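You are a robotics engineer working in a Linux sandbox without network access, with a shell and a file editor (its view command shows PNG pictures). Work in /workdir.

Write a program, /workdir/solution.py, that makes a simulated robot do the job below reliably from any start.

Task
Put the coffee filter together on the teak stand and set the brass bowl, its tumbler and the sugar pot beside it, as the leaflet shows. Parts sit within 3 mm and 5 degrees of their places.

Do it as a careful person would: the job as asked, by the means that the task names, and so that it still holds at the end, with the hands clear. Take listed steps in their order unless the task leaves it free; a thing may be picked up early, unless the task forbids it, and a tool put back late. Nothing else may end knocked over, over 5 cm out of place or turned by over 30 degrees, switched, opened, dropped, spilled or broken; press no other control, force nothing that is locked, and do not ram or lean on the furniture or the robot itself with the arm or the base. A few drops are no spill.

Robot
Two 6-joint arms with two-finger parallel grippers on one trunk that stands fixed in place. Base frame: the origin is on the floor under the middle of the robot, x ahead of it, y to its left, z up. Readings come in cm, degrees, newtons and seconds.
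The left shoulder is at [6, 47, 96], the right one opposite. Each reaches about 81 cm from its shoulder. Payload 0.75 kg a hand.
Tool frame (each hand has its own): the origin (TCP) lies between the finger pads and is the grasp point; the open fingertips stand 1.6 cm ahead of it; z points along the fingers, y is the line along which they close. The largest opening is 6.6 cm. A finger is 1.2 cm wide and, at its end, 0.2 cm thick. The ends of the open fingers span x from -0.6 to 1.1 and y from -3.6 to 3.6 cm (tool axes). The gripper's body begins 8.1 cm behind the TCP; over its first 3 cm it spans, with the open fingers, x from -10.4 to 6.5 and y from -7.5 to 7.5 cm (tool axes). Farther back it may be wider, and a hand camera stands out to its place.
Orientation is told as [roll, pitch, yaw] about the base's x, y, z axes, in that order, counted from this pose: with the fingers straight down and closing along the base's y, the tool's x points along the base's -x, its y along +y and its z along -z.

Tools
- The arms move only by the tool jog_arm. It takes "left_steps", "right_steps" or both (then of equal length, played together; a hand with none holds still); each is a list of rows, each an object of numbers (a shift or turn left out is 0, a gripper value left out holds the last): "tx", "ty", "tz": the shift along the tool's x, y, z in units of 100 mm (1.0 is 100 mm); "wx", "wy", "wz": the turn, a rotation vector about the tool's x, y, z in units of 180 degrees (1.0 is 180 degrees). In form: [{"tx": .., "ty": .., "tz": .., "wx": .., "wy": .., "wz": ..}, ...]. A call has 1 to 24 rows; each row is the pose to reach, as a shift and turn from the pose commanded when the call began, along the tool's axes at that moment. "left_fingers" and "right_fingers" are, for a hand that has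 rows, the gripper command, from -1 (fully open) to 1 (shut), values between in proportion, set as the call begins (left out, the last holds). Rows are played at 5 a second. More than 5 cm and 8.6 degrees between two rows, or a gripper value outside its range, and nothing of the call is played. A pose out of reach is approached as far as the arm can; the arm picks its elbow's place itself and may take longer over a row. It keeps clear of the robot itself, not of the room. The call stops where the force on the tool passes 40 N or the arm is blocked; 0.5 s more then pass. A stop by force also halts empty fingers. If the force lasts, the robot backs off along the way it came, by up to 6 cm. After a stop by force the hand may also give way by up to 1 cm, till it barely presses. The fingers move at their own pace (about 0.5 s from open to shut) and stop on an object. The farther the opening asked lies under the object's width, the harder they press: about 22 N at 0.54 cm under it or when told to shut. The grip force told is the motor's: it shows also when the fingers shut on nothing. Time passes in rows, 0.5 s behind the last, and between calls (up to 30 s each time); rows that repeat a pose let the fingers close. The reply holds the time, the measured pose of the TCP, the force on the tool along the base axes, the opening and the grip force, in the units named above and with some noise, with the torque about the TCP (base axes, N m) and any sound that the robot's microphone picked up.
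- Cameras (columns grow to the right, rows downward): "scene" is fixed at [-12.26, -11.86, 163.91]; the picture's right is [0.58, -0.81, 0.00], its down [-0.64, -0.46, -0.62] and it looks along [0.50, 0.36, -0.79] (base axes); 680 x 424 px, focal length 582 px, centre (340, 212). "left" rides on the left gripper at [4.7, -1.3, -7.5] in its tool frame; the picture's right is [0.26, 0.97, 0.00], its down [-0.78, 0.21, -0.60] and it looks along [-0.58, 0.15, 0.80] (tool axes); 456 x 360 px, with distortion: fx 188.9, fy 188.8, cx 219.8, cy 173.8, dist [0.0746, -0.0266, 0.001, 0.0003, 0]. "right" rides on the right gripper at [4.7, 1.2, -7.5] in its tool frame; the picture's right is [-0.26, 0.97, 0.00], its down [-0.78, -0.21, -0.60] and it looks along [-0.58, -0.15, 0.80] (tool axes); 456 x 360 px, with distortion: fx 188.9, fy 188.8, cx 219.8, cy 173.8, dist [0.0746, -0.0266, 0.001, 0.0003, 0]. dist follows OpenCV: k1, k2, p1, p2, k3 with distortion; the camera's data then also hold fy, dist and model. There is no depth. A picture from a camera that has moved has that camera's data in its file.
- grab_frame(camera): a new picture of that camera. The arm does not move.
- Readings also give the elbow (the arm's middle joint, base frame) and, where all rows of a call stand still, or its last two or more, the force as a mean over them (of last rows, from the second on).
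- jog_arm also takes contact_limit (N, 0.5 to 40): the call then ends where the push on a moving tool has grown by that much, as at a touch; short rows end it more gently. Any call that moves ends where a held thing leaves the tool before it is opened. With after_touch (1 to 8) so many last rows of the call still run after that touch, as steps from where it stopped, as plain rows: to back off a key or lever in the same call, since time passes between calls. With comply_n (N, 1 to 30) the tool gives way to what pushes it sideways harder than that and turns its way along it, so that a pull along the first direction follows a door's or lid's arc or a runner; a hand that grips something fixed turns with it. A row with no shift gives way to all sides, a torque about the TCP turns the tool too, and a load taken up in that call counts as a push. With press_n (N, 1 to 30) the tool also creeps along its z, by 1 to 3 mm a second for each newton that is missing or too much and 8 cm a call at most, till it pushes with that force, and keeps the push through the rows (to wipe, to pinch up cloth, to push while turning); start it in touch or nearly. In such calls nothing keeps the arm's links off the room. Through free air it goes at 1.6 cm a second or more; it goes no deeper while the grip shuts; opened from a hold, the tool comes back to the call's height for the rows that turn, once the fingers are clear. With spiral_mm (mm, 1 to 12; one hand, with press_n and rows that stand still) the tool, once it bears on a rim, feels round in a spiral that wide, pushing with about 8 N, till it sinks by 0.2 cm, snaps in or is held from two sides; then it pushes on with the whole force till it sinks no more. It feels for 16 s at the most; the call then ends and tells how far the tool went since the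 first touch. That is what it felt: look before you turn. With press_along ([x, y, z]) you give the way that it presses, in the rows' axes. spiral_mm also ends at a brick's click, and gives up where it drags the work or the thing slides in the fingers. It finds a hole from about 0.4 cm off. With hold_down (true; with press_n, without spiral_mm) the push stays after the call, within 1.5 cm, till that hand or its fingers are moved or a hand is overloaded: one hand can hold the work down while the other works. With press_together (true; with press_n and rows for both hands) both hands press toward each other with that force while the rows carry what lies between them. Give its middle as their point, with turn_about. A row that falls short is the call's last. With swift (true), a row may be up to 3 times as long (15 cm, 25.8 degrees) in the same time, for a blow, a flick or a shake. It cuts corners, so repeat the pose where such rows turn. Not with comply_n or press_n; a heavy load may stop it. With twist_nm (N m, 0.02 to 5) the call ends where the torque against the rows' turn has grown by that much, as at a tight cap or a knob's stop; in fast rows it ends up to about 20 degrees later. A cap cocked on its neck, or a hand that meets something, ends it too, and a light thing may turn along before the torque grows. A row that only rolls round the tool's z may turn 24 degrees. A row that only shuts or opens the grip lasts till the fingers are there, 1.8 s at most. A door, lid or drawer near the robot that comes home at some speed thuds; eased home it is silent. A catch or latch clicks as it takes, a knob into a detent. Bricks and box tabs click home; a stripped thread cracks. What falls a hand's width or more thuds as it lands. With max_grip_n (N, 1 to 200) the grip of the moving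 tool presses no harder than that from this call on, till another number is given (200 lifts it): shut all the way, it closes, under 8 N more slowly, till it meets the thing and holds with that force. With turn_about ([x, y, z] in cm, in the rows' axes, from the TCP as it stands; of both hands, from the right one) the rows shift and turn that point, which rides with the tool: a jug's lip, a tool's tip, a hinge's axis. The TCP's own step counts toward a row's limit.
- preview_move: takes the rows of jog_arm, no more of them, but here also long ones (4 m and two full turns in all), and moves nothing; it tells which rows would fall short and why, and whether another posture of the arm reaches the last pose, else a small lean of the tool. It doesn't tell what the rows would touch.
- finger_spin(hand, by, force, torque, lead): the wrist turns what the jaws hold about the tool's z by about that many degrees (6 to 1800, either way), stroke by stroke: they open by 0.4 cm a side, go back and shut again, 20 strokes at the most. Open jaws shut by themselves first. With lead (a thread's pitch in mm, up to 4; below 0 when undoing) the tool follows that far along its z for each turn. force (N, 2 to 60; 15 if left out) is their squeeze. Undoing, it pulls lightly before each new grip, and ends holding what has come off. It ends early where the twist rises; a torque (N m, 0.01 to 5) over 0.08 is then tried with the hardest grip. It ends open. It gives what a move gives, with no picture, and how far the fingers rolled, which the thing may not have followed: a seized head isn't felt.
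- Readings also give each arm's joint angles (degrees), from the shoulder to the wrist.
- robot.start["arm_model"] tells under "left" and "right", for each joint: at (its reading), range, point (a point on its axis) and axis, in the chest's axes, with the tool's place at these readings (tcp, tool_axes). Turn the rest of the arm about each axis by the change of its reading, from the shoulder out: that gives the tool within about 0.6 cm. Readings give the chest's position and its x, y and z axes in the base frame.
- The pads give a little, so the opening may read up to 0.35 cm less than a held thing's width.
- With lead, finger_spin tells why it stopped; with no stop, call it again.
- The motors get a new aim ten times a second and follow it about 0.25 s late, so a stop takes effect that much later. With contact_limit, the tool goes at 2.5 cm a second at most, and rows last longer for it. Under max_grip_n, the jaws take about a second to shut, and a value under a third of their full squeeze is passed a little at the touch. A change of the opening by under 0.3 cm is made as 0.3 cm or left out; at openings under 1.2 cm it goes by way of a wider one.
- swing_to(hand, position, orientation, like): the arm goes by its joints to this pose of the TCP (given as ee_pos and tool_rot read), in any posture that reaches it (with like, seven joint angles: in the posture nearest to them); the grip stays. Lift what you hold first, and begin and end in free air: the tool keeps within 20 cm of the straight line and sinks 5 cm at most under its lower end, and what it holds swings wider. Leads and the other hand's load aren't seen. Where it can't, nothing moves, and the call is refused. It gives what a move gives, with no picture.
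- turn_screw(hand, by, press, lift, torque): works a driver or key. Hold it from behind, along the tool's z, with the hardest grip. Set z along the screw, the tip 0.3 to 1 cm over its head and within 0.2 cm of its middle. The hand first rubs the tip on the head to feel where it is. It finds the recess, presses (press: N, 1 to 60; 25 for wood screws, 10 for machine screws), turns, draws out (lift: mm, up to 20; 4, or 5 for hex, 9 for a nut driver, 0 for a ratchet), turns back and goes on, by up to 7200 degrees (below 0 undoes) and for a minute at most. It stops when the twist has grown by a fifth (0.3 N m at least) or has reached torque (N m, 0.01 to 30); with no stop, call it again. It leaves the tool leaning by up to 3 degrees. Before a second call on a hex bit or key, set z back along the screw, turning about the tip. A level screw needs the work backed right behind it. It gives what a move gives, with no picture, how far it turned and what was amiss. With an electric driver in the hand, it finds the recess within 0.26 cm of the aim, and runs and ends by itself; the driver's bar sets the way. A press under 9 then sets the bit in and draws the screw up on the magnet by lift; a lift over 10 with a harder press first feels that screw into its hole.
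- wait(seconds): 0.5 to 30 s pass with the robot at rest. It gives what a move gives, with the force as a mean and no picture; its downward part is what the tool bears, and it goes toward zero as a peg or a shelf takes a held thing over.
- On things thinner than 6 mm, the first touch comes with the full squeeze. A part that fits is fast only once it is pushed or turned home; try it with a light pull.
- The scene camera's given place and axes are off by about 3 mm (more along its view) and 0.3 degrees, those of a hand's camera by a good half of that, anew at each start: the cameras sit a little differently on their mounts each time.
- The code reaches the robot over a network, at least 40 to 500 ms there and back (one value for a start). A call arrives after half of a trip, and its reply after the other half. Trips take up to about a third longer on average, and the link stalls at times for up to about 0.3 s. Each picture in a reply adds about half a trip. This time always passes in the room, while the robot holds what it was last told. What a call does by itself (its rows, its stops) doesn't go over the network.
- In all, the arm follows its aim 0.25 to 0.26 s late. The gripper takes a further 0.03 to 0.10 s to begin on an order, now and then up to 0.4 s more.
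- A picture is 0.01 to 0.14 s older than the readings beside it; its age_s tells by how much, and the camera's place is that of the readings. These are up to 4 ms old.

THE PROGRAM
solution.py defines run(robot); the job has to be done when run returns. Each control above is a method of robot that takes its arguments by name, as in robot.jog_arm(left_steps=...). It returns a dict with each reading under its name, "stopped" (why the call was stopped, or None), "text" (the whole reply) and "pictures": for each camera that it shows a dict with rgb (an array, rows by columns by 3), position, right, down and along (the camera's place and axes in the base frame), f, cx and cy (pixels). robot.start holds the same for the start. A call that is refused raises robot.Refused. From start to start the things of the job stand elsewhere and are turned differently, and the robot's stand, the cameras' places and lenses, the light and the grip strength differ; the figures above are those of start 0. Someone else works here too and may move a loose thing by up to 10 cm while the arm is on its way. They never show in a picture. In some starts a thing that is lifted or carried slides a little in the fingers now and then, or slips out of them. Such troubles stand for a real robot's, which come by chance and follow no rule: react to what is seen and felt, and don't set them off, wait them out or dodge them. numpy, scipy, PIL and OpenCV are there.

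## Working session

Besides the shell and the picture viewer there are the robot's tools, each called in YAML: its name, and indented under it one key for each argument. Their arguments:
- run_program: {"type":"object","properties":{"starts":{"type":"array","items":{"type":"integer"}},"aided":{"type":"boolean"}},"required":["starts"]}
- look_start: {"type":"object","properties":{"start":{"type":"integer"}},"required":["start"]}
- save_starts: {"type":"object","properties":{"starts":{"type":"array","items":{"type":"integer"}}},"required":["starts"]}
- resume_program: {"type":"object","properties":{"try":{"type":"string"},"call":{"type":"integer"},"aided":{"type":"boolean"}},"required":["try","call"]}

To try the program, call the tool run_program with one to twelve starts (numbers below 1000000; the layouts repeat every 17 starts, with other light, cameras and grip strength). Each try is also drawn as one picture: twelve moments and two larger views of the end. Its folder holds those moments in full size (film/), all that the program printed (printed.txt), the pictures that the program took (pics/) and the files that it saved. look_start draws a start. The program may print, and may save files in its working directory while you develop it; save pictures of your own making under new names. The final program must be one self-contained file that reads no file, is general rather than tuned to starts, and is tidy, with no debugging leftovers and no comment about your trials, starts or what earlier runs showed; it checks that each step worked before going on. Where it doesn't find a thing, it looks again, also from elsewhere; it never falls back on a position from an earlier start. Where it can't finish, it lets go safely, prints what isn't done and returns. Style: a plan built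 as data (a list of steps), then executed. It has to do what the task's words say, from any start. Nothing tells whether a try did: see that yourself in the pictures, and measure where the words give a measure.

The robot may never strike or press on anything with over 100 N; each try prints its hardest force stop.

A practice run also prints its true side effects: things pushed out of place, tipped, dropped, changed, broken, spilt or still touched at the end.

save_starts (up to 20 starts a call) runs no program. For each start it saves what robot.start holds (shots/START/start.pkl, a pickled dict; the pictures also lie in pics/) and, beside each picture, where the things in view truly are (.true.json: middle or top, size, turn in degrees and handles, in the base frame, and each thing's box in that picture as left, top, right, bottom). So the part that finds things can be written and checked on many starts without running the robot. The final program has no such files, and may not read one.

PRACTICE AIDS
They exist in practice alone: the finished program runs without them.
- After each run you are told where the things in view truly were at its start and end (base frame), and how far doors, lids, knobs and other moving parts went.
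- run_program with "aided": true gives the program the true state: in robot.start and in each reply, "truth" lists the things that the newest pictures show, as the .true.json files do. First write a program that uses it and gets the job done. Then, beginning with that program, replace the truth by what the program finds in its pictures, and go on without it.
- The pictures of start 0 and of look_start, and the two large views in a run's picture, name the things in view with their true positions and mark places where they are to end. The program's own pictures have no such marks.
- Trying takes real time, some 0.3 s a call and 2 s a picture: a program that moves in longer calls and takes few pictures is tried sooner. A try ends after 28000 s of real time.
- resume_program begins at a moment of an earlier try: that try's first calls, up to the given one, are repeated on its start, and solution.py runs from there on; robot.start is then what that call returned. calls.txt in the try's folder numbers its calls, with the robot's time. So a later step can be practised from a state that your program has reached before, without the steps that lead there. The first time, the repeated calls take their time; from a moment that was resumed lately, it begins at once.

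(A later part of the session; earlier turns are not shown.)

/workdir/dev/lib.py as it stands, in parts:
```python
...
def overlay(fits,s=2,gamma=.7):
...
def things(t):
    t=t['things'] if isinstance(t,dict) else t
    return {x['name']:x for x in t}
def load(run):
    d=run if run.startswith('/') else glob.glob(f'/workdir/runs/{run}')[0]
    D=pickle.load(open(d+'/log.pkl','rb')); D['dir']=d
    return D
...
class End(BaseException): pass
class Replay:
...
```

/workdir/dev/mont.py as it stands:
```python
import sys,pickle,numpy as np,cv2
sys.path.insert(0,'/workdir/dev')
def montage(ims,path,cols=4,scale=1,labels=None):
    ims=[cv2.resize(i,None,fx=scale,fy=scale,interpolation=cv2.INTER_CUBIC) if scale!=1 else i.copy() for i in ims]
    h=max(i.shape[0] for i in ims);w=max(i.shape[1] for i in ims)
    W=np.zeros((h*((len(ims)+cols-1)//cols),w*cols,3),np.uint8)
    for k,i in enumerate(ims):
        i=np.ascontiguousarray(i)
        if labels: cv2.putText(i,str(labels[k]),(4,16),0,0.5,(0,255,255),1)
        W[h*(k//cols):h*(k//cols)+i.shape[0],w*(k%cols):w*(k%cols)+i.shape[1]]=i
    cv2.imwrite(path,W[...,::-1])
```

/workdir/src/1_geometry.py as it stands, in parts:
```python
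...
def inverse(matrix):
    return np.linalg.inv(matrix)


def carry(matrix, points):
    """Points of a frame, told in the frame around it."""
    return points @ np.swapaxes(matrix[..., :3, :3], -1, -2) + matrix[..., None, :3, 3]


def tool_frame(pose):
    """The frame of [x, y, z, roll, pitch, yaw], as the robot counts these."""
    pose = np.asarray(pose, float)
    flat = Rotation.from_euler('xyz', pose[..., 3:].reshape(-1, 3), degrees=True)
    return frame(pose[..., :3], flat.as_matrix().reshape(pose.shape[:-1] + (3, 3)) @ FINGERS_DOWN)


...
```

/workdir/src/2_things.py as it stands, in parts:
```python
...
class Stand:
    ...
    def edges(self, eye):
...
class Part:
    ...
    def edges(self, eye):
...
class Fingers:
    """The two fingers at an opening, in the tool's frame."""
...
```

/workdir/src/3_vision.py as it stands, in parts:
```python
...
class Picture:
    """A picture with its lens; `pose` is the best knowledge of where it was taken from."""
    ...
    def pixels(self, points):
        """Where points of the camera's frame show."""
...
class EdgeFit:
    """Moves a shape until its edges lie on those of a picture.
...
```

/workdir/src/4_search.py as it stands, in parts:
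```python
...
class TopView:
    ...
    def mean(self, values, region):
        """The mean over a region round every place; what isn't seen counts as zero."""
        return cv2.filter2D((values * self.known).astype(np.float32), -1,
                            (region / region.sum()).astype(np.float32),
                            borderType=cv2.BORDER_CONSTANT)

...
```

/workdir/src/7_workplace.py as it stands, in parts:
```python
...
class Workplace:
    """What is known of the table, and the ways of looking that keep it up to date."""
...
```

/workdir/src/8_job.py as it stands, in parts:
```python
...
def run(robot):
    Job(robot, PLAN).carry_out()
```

```bash
cd /workdir/dev; export OMP_NUM_THREADS=1 OPENBLAS_NUM_THREADS=1; python rp.py 014_start7 -t 20 22 47 50 | cut -c1-400; cp ../pics/rp.png ../pics/rp1.png; python - <<'E'
from lib import *
D=load('014_start7')
for i,(n,k,r) in enumerate(D['calls'][:48],1):
    t=things(r['truth']) if r.get('truth') else {}
    print(i,n,r.get('clock'),r.get('left_ee_pos'),t.get('empty lower pot',{}).get('centre'),r.get('left_contact_force'))
E
```

```text
{'empty lower pot': ([41.1, 20.4, 79.0], 0), 'upper coffee pot': ([34.0, 20.8, 79.6], 0), 'coffee plunger': ([33.0, 13.3, 78.0], 0), 'filter lid': ([33.6, 3.7, 77.3], 0), 'brass bowl': ([45.7, -18.2, 78.0], 0), 'brass tumbler': ([34.5, -7.3, 79.7], 0), 'sugar pot': ([32.7, -15.9, 78.1], 0), 'teak coffee stand': ([45.5, 2.3, 76.9], 0)}
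{'empty lower pot': ([41.1, 20.4, 79.0], 0), 'upper coffee pot': ([34.0, 20.8, 79.6], 0), 'coffee plunger': ([33.0, 13.3, 78.0], 0), 'filter lid': ([33.6, 3.7, 77.3], 0), 'brass bowl': ([45.7, -18.2, 78.0], 0), 'brass tumbler': ([34.5, -7.3, 79.7], 0), 'sugar pot': ([32.7, -15.9, 78.1], 0), 'teak coffee stand': ([45.5, 2.3, 76.9], 0)}
Setback: the fingers did not get round the lower pot
{'empty lower pot': ([41.1, 20.4, 79.0], 0), 'upper coffee pot': ([33.8, 20.7, 79.6], 0), 'coffee plunger': ([33.0, 13.3, 78.0], 0), 'filter lid': ([33.6, 3.7, 77.3], 0), 'brass bowl': ([45.7, -18.2, 78.0], 0), 'brass tumbler': ([34.5, -7.3, 79.7], 0), 'sugar pot': ([32.7, -15.9, 78.1], 0), 'teak coffee stand': ([45.5, 2.3, 76.9], 0)}
{'empty lower pot': ([41.1, 20.4, 79.0], 0), 'upper coffee pot': ([33.8, 20.7, 79.6], 0), 'coffee plunger': ([33.0, 13.3, 78.0], 0), 'filter lid': ([33.6, 3.7, 77.3], 0), 'brass bowl': ([45.7, -18.2, 78.0], 0), 'brass tumbler': ([34.5, -7.3, 79.7], 0), 'sugar pot': ([32.7, -15.9, 78.1], 0), 'teak coffee stand': ([45.5, 2.3, 76.9], 0)}
done
1 swing_to 0.8 [31.11, 16.91, 105.74] [43.3, 22.5, 79.0] [1.0, -1.1, 0.9]
2 jog_arm 5.4 [31.12, 16.91, 105.74] [43.3, 22.5, 79.0] [-0.5, 0.0, -0.3]
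3 swing_to 6.2 [31.13, 16.88, 105.48] [43.3, 22.5, 79.0] [0.7, -1.7, 4.7]
4 jog_arm 10.2 [25.01, 42.03, 109.54] [43.3, 22.5, 79.0] [-4.7, 0.5, -4.0]
5 grab_frame None None [43.3, 22.5, 79.0] None
6 jog_arm 13.0 [25.04, 42.04, 109.57] [43.3, 22.5, 79.0] [-4.2, 0.5, -3.3]
7 jog_arm 15.8 [25.05, 42.04, 109.6] [43.3, 22.5, 79.0] [-3.1, -0.6, -2.6]
8 grab_frame None None [43.3, 22.5, 79.0] None
9 jog_arm 18.8 [25.07, 42.04, 109.62] [43.3, 22.5, 79.0] [-2.6, -0.6, -3.3]
10 grab_frame None None [43.3, 22.5, 79.0] None
11 jog_arm 22.1 [25.09, 42.04, 109.64] [43.3, 22.5, 79.0] [-1.4, -1.0, -1.3]
12 jog_arm 24.5 [25.11, 42.06, 109.65] [43.3, 22.5, 79.0] [-1.5, -1.6, -0.9]
13 jog_arm 26.9 [25.11, 26.98, 109.58] [43.3, 22.5, 79.0] [-3.2, 4.8, -4.5]
14 jog_arm 29.7 [40.35, 15.65, 106.22] [43.3, 22.5, 79.0] [-14.4, 11.0, -7.7]
15 grab_frame None None [43.3, 22.5, 79.0] None
16 jog_arm 32.6 [32.98, 2.0, 102.95] [43.3, 22.5, 79.0] [-3.7, 8.6, -3.3]
17 grab_frame None None [43.3, 22.5, 79.0] None
18 jog_arm 42.4 [43.41, 22.83, 86.96] [41.1, 20.4, 79.0] [1.3, -1.1, 3.3]
19 jog_arm 43.4 [43.35, 22.92, 86.23] [41.1, 20.4, 79.0] [0.8, 0.5, 3.4]
20 grab_frame None None [41.1, 20.4, 79.0] None
21 jog_arm 45.5 [41.93, 21.27, 84.32] [41.1, 20.4, 79.0] [-3.5, 3.5, 2.4]
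22 grab_frame None None [41.1, 20.4, 79.0] None
23 jog_arm 47.2 [41.93, 21.27, 84.3] [41.1, 20.4, 79.0] [-3.1, 3.4, 2.8]
24 jog_arm 48.2 [41.67, 21.39, 84.43] [41.1, 20.4, 79.0] [5.7, -5.5, -4.9]
25 jog_arm 49.1 [41.75, 21.31, 84.62] [41.1, 20.4, 79.0] [6.9, -6.1, -5.5]
26 jog_arm 51.1 [42.6, 21.48, 81.89] [41.1, 20.4, 79.0] [1.8, 1.0, 12.9]
27 jog_arm 52.1 [42.61, 21.49, 81.88] [41.1, 20.4, 79.0] [6.5, -1.5, 16.4]
28 jog_arm 53.1 [42.61, 21.5, 81.88] [41.1, 20.4, 79.0] [4.3, 0.6, 16.8]
29 jog_arm 54.5 [42.6, 21.5, 81.88] [41.1, 20.4, 79.0] [4.7, 0.3, 16.4]
30 jog_arm 56.5 [42.21, 21.4, 85.31] [41.1, 20.4, 79.0] [-0.7, 0.1, -5.7]
31 jog_arm 62.0 [24.71, 27.22, 109.71] [41.1, 20.4, 79.0] [0.2, 0.1, 0.6]
32 jog_arm 62.7 [24.71, 27.22, 109.71] [41.1, 20.4, 79.0] [0.3, 0.5, 1.6]
33 jog_arm 65.1 [24.1, 42.0, 109.68] [41.1, 20.4, 79.0] [4.4, -3.7, 4.6]
34 jog_arm 67.5 [24.08, 42.01, 109.65] [41.1, 20.4, 79.0] [4.6, -2.7, 4.2]
35 jog_arm 71.8 [24.02, 42.02, 109.61] [41.1, 20.4, 79.0] [4.0, -3.2, 2.0]
36 grab_frame None None [41.1, 20.4, 79.0] None
37 jog_arm 75.4 [23.99, 42.03, 109.59] [41.1, 20.4, 79.0] [3.4, -2.2, 2.4]
38 grab_frame None None [41.1, 20.4, 79.0] None
39 jog_arm 80.3 [23.97, 42.04, 109.57] [41.1, 20.4, 79.0] [2.7, -3.2, 2.2]
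40 jog_arm 82.8 [23.98, 42.06, 109.57] [41.1, 20.4, 79.0] [2.0, -2.0, 1.8]
41 jog_arm 85.1 [24.71, 26.99, 109.25] [41.1, 20.4, 79.0] [-2.7, 6.0, -5.1]
42 jog_arm 88.3 [40.35, 15.87, 105.58] [41.1, 20.4, 79.0] [15.9, -12.8, 7.4]
43 grab_frame None None [41.1, 20.4, 79.0] None
44 jog_arm 91.7 [32.81, 1.89, 102.58] [41.1, 20.4, 79.0] [9.0, -17.6, 5.8]
45 grab_frame None None [41.1, 20.4, 79.0] None
46 jog_arm 101.5 [41.55, 21.35, 85.65] [41.1, 20.4, 79.0] [1.8, -1.4, 3.3]
47 grab_frame None None [41.1, 20.4, 79.0] None
48 jog_arm 102.9 [41.71, 21.25, 84.28] [41.1, 20.4, 79.0] [2.9, -0.4, 4.0]
```

View /workdir/pics/rp1.png

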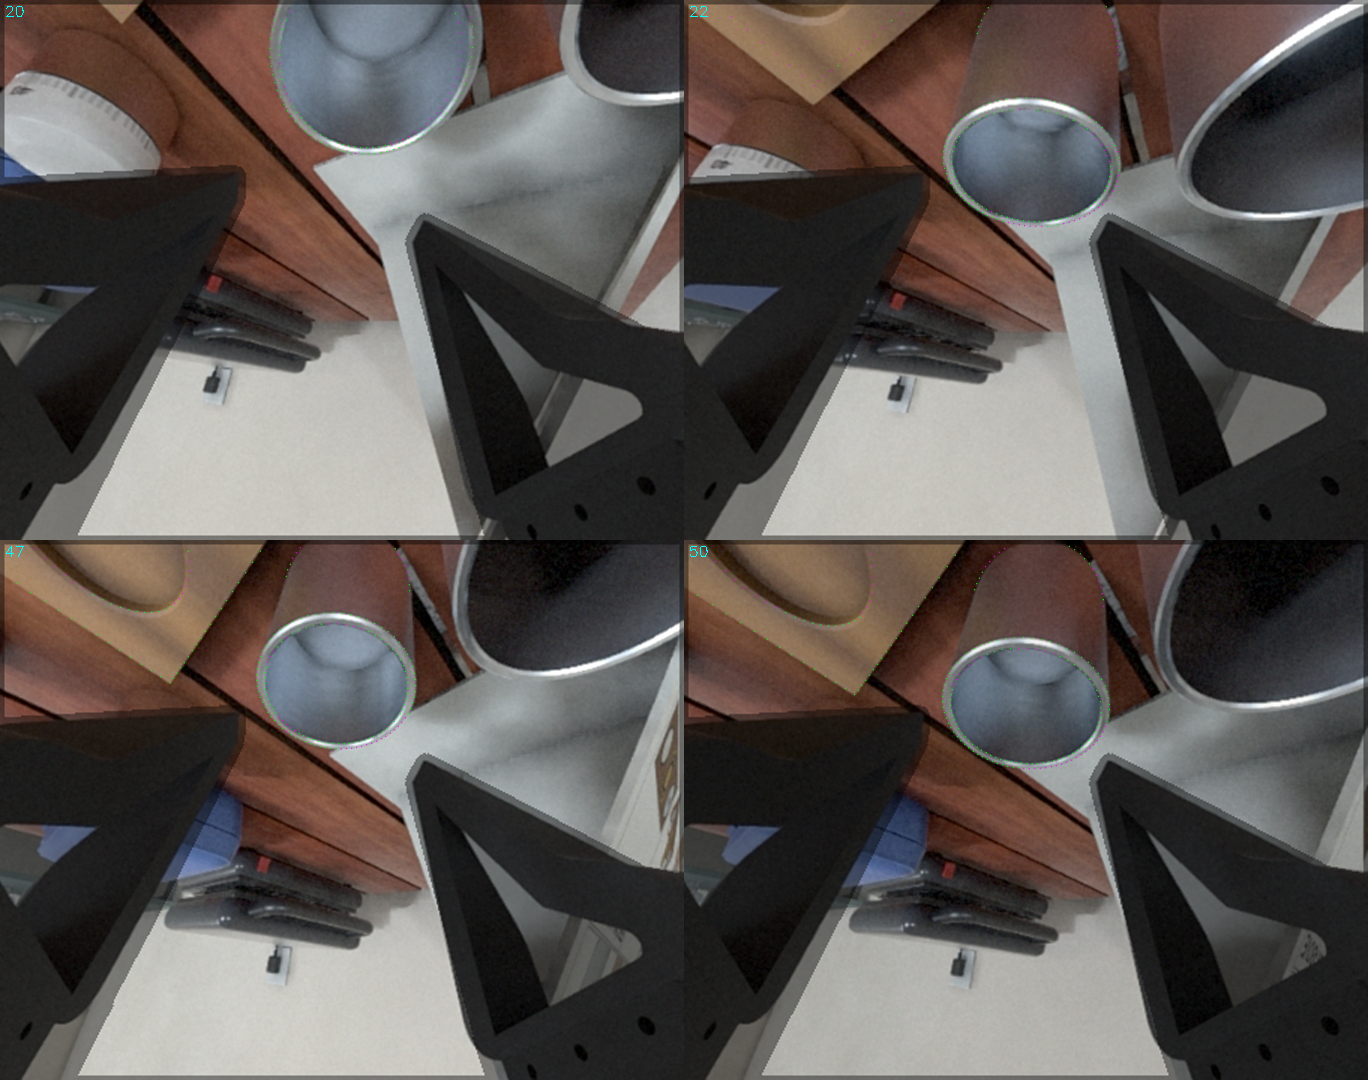

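```bash
cd /workdir/dev; export OMP_NUM_THREADS=1 OPENBLAS_NUM_THREADS=1; python rp.py 014_start11 -n 260 | grep -n "sugar" | cut -c1-120 | head -16 & python rp.py 014_start6 134 137 > /dev/null; cp ../pics/rp.png ../pics/rp1.png; wait
```

```text
87:242 grasp sugar pot 0.99 right [ 46.93 -17.02  79.2    0.   -20.    -3.6 ]
88:249 sight sugar pot teak  0.75/30 sugar 0.72/95 [ 46.39 -16.75  76.  ]
89:251 sight sugar pot teak  0.68/19 sugar 0.71/95 [ 46.41 -16.75  76.  ]
91:258 load sugar 0.55/96 teak  0.00/0 [ 46.54 -16.96  77.97] 0.53 [ 1.32 -0.3   2.91] 5.01
```

View /workdir/pics/rp1.png

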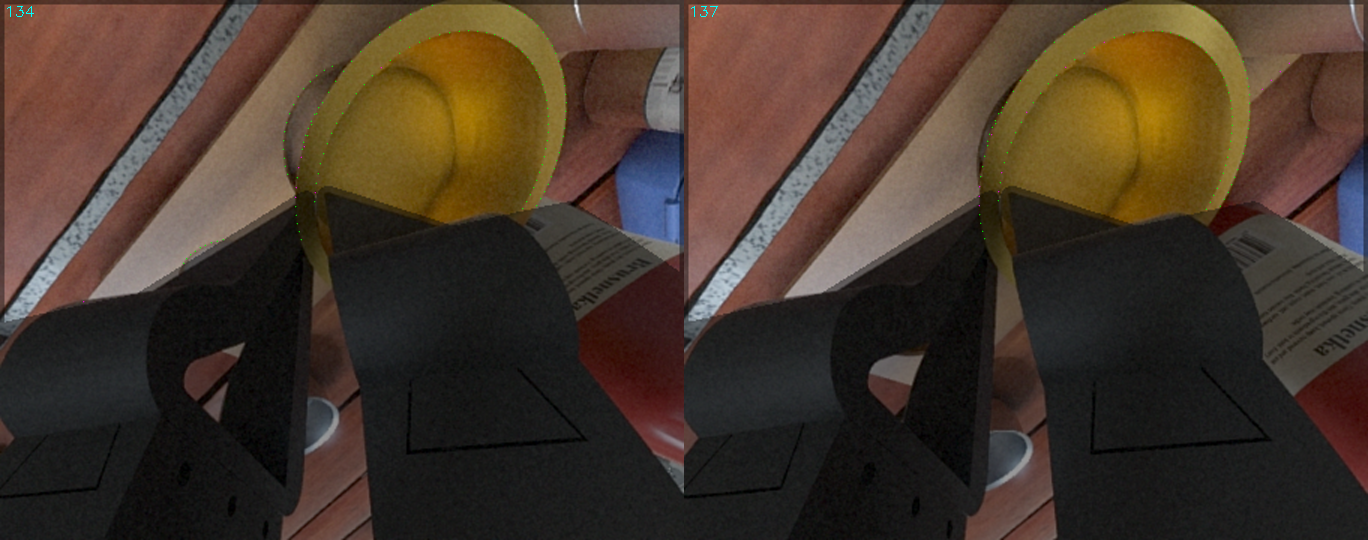

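```bash
cd /workdir/dev; export OMP_NUM_THREADS=1 OPENBLAS_NUM_THREADS=1; python rp.py 014_start11 -n 285 | tail -14 | cut -c1-120
```

```text
274    off [-0.01 -0.04 -0.01] 0.2
276 inspect sugar pot 1.0691583
276 approve sugar pot teak  0.77/149 sugar 0.59/101
276    off [ 0.13 -0.03 -0.49] 5.3
Setback: the sugar pot is no longer in its place
276 SETBACK the sugar pot is no longer in its place
279 inspect sugar pot 1.0776229
279 approve sugar pot teak  0.72/115 sugar 0.59/101
279    off [ 0.19 -0.05 -0.51] 5.17
279 grasp sugar pot 2.39 right [ 56.87  -7.73  79.7    0.   -20.    27.7 ]
281 sight sugar pot teak  0.71/63 sugar 0.64/95 [56.81 -7.86 76.99]
284 sight sugar pot teak  0.77/71 sugar 0.65/95 [56.81 -7.9  76.98]
290 at grasp 0.08
done
```

```bash
cd /workdir/dev; export OMP_NUM_THREADS=1 OPENBLAS_NUM_THREADS=1; python - <<'E'
from lib import *
D=load('014_start11'); print([i for i,c in enumerate(D['calls'],1) if c[0]=='grab_frame' and 245<i<280])
E
python rp.py 014_start11 251:120,10,340,190 258:110,20,360,220 271:110,20,360,220 276:180,70,290,160 | tail -1
```

```text
[249, 251, 258, 260, 263, 271, 274, 276, 279]
done
```

View /workdir/pics/rp.png

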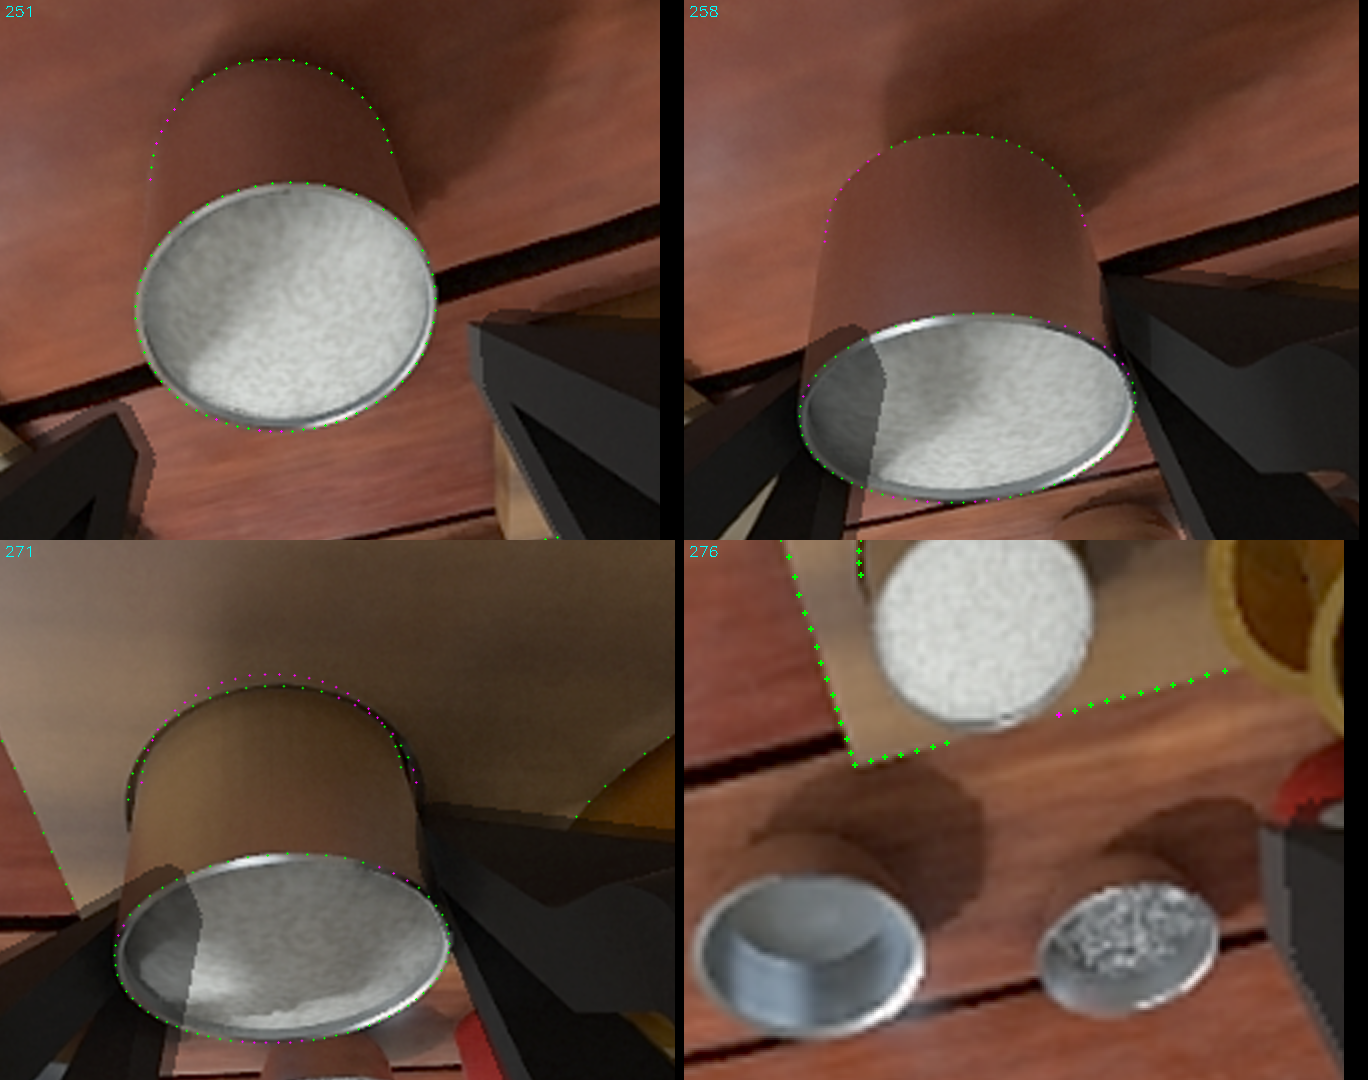

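```bash
cd /workdir/dev; export OMP_NUM_THREADS=1 OPENBLAS_NUM_THREADS=1; grep -h "load sugar" ../runs/01[01]*/notes.txt | cut -c1-150 | head -12; cat > t7.py <<'E'
import lib,sys
from lib import *
R=Replay(sys.argv[1]); lib.note=lambda *a:None
_m=Workplace.measure
def measure(self,arm,picture,*a,**k):
    f=_m(self,arm,picture,*a,**k)
    if arm.side==sys.argv[2]: print(R.i,arm.mount_known,arm.errors[24:],np.sqrt(np.diag(arm.covariance)[24:]),arm.held and (arm.held.shape.name,arm.held.place))
    if R.i>int(sys.argv[3]): raise End()
    return f
Workplace.measure=measure
_s=EdgeFit.solve
def solve(self,v,c):
    o=_s(self,v,c)
    if isinstance(self.shape,Fingers): print('fingers',R.i,self.match,self.count,o[0][24:])
    return o
EdgeFit.solve=solve
try: lib.run(R)
except End: pass
E
python t7.py 014_start11 right 270 | cut -c1-170
```

```text
fingers 8 0.5854745 120 [-0.12 -0.05  0.06 -0.01  0.35 -0.72]
8 True [-0.12 -0.05  0.06 -0.    0.35 -0.72] [0.03 0.02 0.03 0.13 0.15 0.07] None
10 True [-0.12 -0.05  0.06 -0.01  0.35 -0.72] [0.03 0.02 0.03 0.13 0.15 0.07] None
fingers 15 0.6009248 120 [-0.22  0.29 -0.39 -0.11 -0.2  -0.17]
131 True [-0.11 -0.05  0.06  0.01  0.29 -0.74] [0.02 0.02 0.03 0.13 0.15 0.06] None
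133 True [-0.11 -0.05  0.06  0.02  0.3  -0.74] [0.02 0.02 0.03 0.13 0.14 0.06] None
142 True [-0.11 -0.05  0.06  0.03  0.29 -0.72] [0.02 0.02 0.03 0.13 0.14 0.06] ('brass bowl', array([1.17, 2.54, 4.05]))
Setback: the brass bowl cannot be set down as it is held
158 True [-0.11 -0.05  0.06  0.02  0.29 -0.72] [0.02 0.02 0.03 0.13 0.14 0.06] None
160 True [-0.11 -0.05  0.06  0.02  0.29 -0.72] [0.02 0.02 0.03 0.12 0.14 0.06] None
173 True [-0.11 -0.05  0.06  0.03  0.28 -0.72] [0.02 0.02 0.03 0.12 0.14 0.06] None
175 True [-0.11 -0.04  0.06  0.03  0.3  -0.72] [0.02 0.02 0.03 0.12 0.14 0.06] None
184 True [-0.11 -0.04  0.06  0.04  0.3  -0.7 ] [0.02 0.02 0.03 0.12 0.14 0.06] ('brass bowl', array([1.4 , 2.45, 4.38]))
186 True [-0.11 -0.04  0.06  0.05  0.3  -0.7 ] [0.02 0.02 0.02 0.12 0.13 0.06] ('brass bowl', array([1.58, 2.41, 4.19]))
189 True [-0.11 -0.04  0.06  0.05  0.3  -0.7 ] [0.02 0.02 0.02 0.12 0.13 0.06] ('brass bowl', array([1.6 , 2.41, 4.18]))
197 True [-0.11 -0.04  0.06  0.05  0.31 -0.7 ] [0.02 0.02 0.02 0.12 0.13 0.06] ('brass bowl', array([1.61, 2.4 , 4.18]))
200 True [-0.11 -0.04  0.06  0.06  0.33 -0.7 ] [0.02 0.02 0.02 0.12 0.13 0.06] None
249 True [-0.11 -0.04  0.06  0.08  0.31 -0.7 ] [0.02 0.02 0.02 0.12 0.13 0.06] None
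251 True [-0.11 -0.04  0.06  0.08  0.31 -0.7 ] [0.02 0.02 0.02 0.12 0.13 0.06] None
258 True [-0.09 -0.04  0.07  0.1   0.26 -0.67] [0.02 0.02 0.02 0.12 0.13 0.06] ('sugar pot', array([ 1.32, -0.3 ,  2.91]))
260 True [-0.09 -0.04  0.07  0.12  0.25 -0.68] [0.02 0.02 0.02 0.11 0.13 0.06] ('sugar pot', array([ 1.33, -0.3 ,  2.9 ]))
263 True [-0.09 -0.04  0.07  0.12  0.23 -0.68] [0.02 0.02 0.02 0.11 0.12 0.06] ('sugar pot', array([ 1.33, -0.3 ,  2.91]))
271 True [-0.09 -0.04  0.07  0.13  0.23 -0.69] [0.02 0.02 0.02 0.11 0.12 0.06] ('sugar pot', array([ 1.3 , -0.29,  2.93]))
```

```bash
cd /workdir/dev; export OMP_NUM_THREADS=1 OPENBLAS_NUM_THREADS=1; cat > t8.py <<'E'
import lib,sys
from lib import *
R=Replay(sys.argv[1]); lib.note=lambda *a:None; ims=[]
_s=EdgeFit.solve
def solve(self,v,c):
    o=_s(self,v,c)
    if isinstance(self.shape,Fingers):
        print('fingers',R.i,self.match,self.count,o[0][24:]); im=overlay(self,3,.4)[400:1080]; ims.append(im)
        if len(ims)==2: raise End()
    return o
EdgeFit.solve=solve
try: lib.run(R)
except End: pass
montage(ims,'/workdir/pics/rp.png',cols=1,labels=['first','second'])
E
python t8.py 014_start11; grep -i "sugar" ../runs/011_start0/notes.txt ../runs/011_start8/notes.txt | cut -c1-200 | head
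```

```text
fingers 8 0.5854745 120 [-0.12 -0.05  0.06 -0.01  0.35 -0.72]
fingers 15 0.6009248 120 [-0.22  0.29 -0.39 -0.11 -0.2  -0.17]
../runs/011_start0/notes.txt:sight sugar pot [0.66 0.78] [103  69] [37.48 -0.53 76.  ]
../runs/011_start0/notes.txt:sight sugar pot [0.53 0.81] [120  69] [37.48 -0.61 76.  ]
../runs/011_start0/notes.txt:placed sugar pot [0.61 0.76] [113  69] [-0.01  0.02 -0.07] 1.05
../runs/011_start8/notes.txt:sight sugar pot [0.59 0.7 ] [92 69] [34.77 -7.38 76.  ]
../runs/011_start8/notes.txt:sight sugar pot [0.64 0.69] [74 69] [34.67 -7.54 76.02]
../runs/011_start8/notes.txt:placed sugar pot [0.63 0.75] [79 69] [ 0.02 -0.03 -0.12] 0.77
```

View /workdir/pics/rp.png

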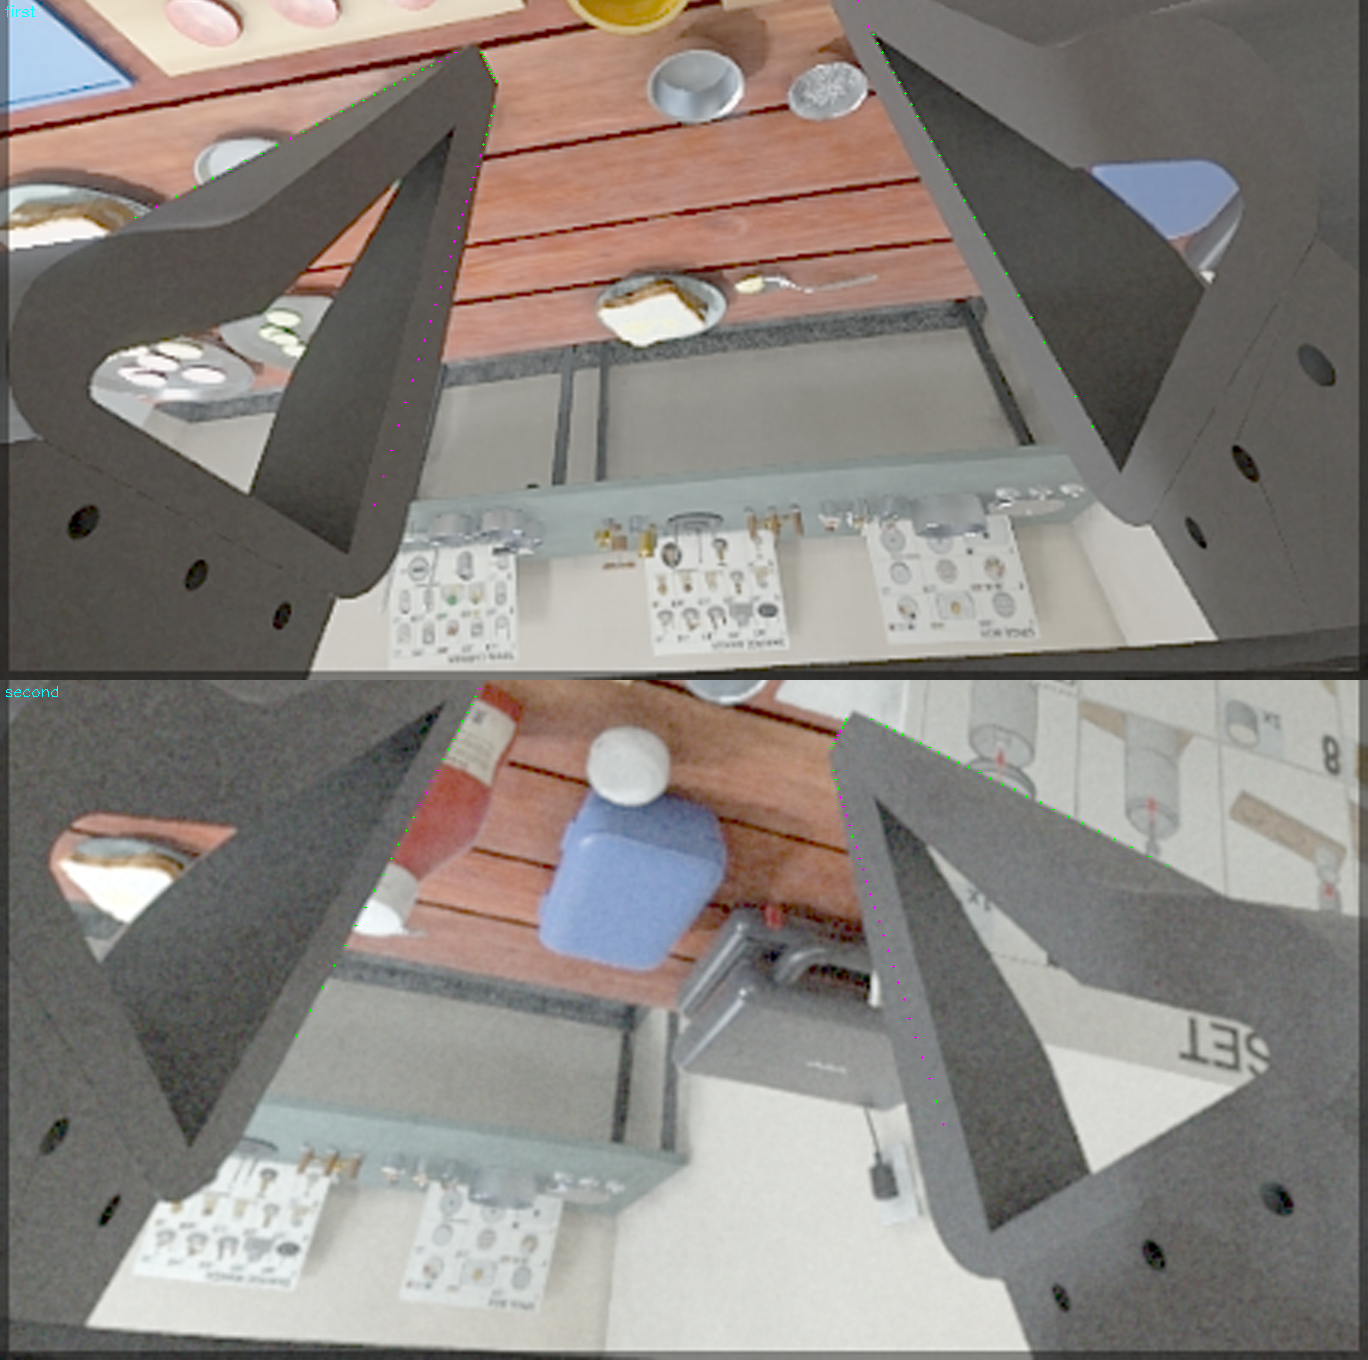

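```bash
cd /workdir; grep -n -A32 "^class Fingers" dev/src_v1/2_things.py; grep -n -B2 -A14 "def snap" dev/src_v1/7_workplace.py; head -40 dev/g2.py; ls shots | head -30; ls shots/0 shots/0/pics
```

```text
60:class Fingers:
61-    """The two fingers at an opening, in the tool's frame."""
62-    discs = np.zeros((0, 2))
63-    outline = np.array([[[1.85, 2.2, -3.4], [0.8, 0.15, 1.6]],
64-                        [[0.8, 0.02, 1.6], [-0.2, 0.02, 1.6]],
65-                        [[-0.2, 0.03, 1.6], [-1.1, 0.12, -5.4]]])
66-    blade = np.array([[x, y, z] for x, z, thick in ((0.8, 1.6, 0.2), (-0.2, 1.6, 0.2),
67-                                                    (2.15, -5, 2.9), (-1.25, -5.8, 2.9))
68-                      for y in (0, thick)])
69-    root = np.array([[x, y, z] for y in (0, 2.9) for x, z in (
70-        (2.3, -4.4), (2.9, -5.2), (2.9, -6.2), (-1.3, -5.8), (-1.3, -8.5), (2, -8))])
71-
72-    def __init__(self, opening):
73-        self.opening = opening
74-
75-    def on_side(self, points, side):
76-        return (points + [0, self.opening / 2, 0]) * [1, side, 1]
77-
78-    def edges(self, eye):
79-        return [(np.linspace(*self.on_side(edge, side), count)[2:-1], -side) for side in (-1, 1)
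80-                for edge, count in zip(self.outline, (30, 12, 30))]
81-
82-    def hulls(self, side):
83-        return [self.on_side(hull, side) for hull in (self.blade, self.root)]
84-
85-
86-class Body:
87-    """A shape at a pose that is known to within a spread of shifts, and of turns about a pivot."""
88-
89-    def __init__(self, shape, pose, spread=0.0, pivot=None):
90-        self.shape, self.pose, self.spread = shape, pose, np.zeros(6) + spread
91-        self.pivot = pivot
92-
17-        return Picture(self.robot.grab_frame(camera=camera)['pictures'][camera])
18-
19:    def snap(self, arm):
20-        """A picture from the hand, placed by the arm's estimate and with the fingers masked."""
21-        picture, fingers = self.grab(arm.side), Fingers(arm.opening)
22-        arm.forget_play()
23-        if arm.opening > WIDE_OPEN - 0.1 and not arm.mount_known:
24-            fit = EdgeFit(picture, [fingers], lambda errors: [inverse(arm.camera_on_tool(errors))])
25-            result = fit.solve(arm.errors, arm.covariance)
26-            if fit.match[0] > 0.45:
27-                (arm.errors, arm.covariance), arm.mount_known = result, True
28-        for finger, side in enumerate((-1, 1)):
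29-            for hull in fingers.hulls(side):
30-                picture.hide(carry(inverse(arm.camera_on_tool(arm.errors)), hull), finger)
31-        picture.pose = arm.camera(arm.errors)
32-        return picture
33-
from lib import *
data=[]
for s in (4,8,11,14):
    D=pickle.load(open(f'/workdir/runs/007_start{s}/log.pkl','rb'))
    P=[e for e in D['log'] if e['kind']=='pic']
    for side,ks in (('left',(1,2,3)),('right',(6,7,8))):
        L=[]
        for k in ks:
            e=P[k]; p=Picture(e['pic']); W=tool_frame(e['r'][side+'_ee_pos']+e['r'][side+'_tool_rot']); L.append((p,inverse(W)@p.pose,e['r'][side+'_opening']))
        data.append(L)
sig=np.array([.2,.2,.2,.2,.2,.2])
def run(p,M,o,x,cov):
    F=Fingers(o); f=EdgeFit(p,[F],lambda X:[inverse(frame(X[:,:3])@M@frame(np.zeros(3),turn(X[:,3:])))],unmasked=[F]); return (f,)+f.solve(x,cov)
g0=np.array([1.95,1.6,.8,.1,0,-.2,-1.2,0]); g=g0.copy()
def setg(g): Fingers.outline[:,:,:2]=[[[g[0],g[1]],[g[2],g[3]]],[[g[2],g[4]],[g[5],g[4]]],[[g[5],g[4]],[g[6],g[7]]]]
for it in range(10):
    H=np.eye(8)/0.3**2; b=(g0-g)/0.3**2; ims=[]
    for L in data:
        Hx=np.diag(1/sig**2); Hxg=np.zeros((6,8)); bx=np.zeros(6); xs=[]
        f,x,c=run(*L[0],np.zeros(6),np.diag(sig**2)*(4 if it<4 else 1)); bx=-Hx@x
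        for p,M,o in L:
            f,x2,c=run(p,M,o,x,np.diag(sig**2)*(.3 if it<4 else .05))
            r=f.misses.copy(); w=f.support/.5**2; n0=len(r); f.linearise(x2,np.eye(6))
            if len(f.at)!=n0: continue
            Jx=f.slopes; r=r+Jx@(x2-x); at=f.at.copy(); n=f.normals.copy(); Jg=[]
            for k in range(8):
                setg(g+np.eye(8)[k]*1e-5); f.linearise(x2,np.eye(6)); Jg.append(((f.at-at)*n).sum(1)/1e-5)
            setg(g); Jg=np.array(Jg).T; xs.append((f.match[0],np.sqrt((w*f.misses**2).sum()/w.sum()),*(x2-x)[:3]))
            Hx+=Jx.T@(w[:,None]*Jx); Hxg+=Jx.T@(w[:,None]*Jg); bx+=Jx.T@(w*r); H+=Jg.T@(w[:,None]*Jg); b+=Jg.T@(w*r)
            if 4>o or o>6:
                v=inverse(frame(x[:3])@M@frame(np.zeros(3),turn(x[3:])))
                if it==9:
                    pass
                ims.append(overlay(f,2,.5)[160:560,200:660])
        H-=Hxg.T@np.linalg.solve(Hx,Hxg); b-=Hxg.T@np.linalg.solve(Hx,bx)
        if it==9: print(x,np.array(xs).ravel())
    g=g+np.linalg.solve(H,b); setg(g); print(g)
montage(ims,'/workdir/pics/g2.png',cols=4)
0
1
10
11
12
13
14
15
16
2
3
4
5
6
7
8
9
shots/0:
pics
start.pkl

shots/0/pics:
000_left.json
000_left.png
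000_left.true.json
000_right.json
000_right.png
000_right.true.json
000_scene.json
000_scene.png
000_scene.true.json
```

```bash
cd /workdir/dev; export OMP_NUM_THREADS=1 OPENBLAS_NUM_THREADS=1; cat > g3.py <<'E'
from lib import *
import os
out=[]
for d in sorted(glob.glob('/workdir/runs/0*')):
    if not os.path.exists(d+'/log.pkl'): continue
    try: D=load(d); D['calls']
    except Exception: continue
    files=sorted(glob.glob(D['dir']+'/pics/*.png'),key=lambda f:int(f.split('/')[-1].split('_')[0]))[3:]
    st=D['start']; last=st; G={}; k=0
    for n,kw,r in D['calls']:
        if n=='grab_frame':
            c=kw['camera']
            if c!='scene' and k<len(files): G.setdefault((c,round(last[c+'_opening']/0.3)),[]).append((files[k],last[c+'_opening']))
            k+=1
        elif 'left_opening' in r: last=r
    for (c,_),L in G.items():
        o=np.mean([l[1] for l in L])
        if len(L)<2 or o<6.4: continue
        p=dict(st['pictures'][c]); M=inverse(tool_frame(np.r_[st[c+'_ee_pos'],st[c+'_tool_rot']]))@Picture(p).pose
        p['rgb']=np.mean([cv2.imread(f)[...,::-1] for f,_ in L],0)
        out.append((os.path.basename(d),c,o,len(L),M,p))
pickle.dump(out,open('fing.pkl','wb')); print([(o[0][2:],o[1][0],o[3]) for o in out])
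E
python g3.py; python - <<'E'
from lib import *
F=pickle.load(open('fing.pkl','rb'))
ims=[]
for r,c,o,n,M,p in [f for f in F if f[3]>8][:2]+[f for f in F if f[3]>8 and f[1]=='right'][:2]:
    P=Picture(p); im=cv2.resize(((p['rgb']/255)**.5*255).astype('uint8'),None,fx=2,fy=2,interpolation=cv2.INTER_CUBIC)
    for line,_ in Fingers(o).edges(None):
        for u in P.pixels(carry(inverse(M),line)): cv2.circle(im,tuple((u*2+.5).round().astype(int)),1,(255,0,255),-1)
    ims.append(im[180:700,100:800])
montage(ims,'/workdir/pics/rp.png',cols=2,labels=list('abcd'))
E
```

```text
[('8_start1', 'l', 2), ('8_start1', 'r', 2), ('8_start11', 'l', 2), ('8_start11', 'r', 2), ('8_start16', 'l', 2), ('8_start16', 'r', 2), ('8_start23', 'l', 2), ('8_start23', 'r', 2), ('8_start3', 'l', 2), ('8_start3', 'r', 2), ('8_start5', 'l', 2), ('8_start5', 'r', 2), ('9_start4', 'r', 2), ('9_start4', 'l', 10), ('0_start4', 'r', 11), ('0_start4', 'l', 14), ('1_start0', 'r', 2), ('1_start0', 'l', 23), ('1_start11', 'r', 4), ('1_start11', 'l', 14), ('1_start6', 'r', 2), ('1_start6', 'l', 10), ('1_start8', 'l', 24), ('1_start8', 'r', 2), ('2_start7', 'r', 2), ('2_start7', 'l', 3), ('3_start4', 'r', 2), ('3_start4', 'l', 4), ('4_start11', 'r', 31), ('4_start11', 'l', 17), ('4_start6', 'r', 29), ('4_start6', 'l', 22), ('4_start7', 'r', 31), ('4_start7', 'l', 26)]
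```

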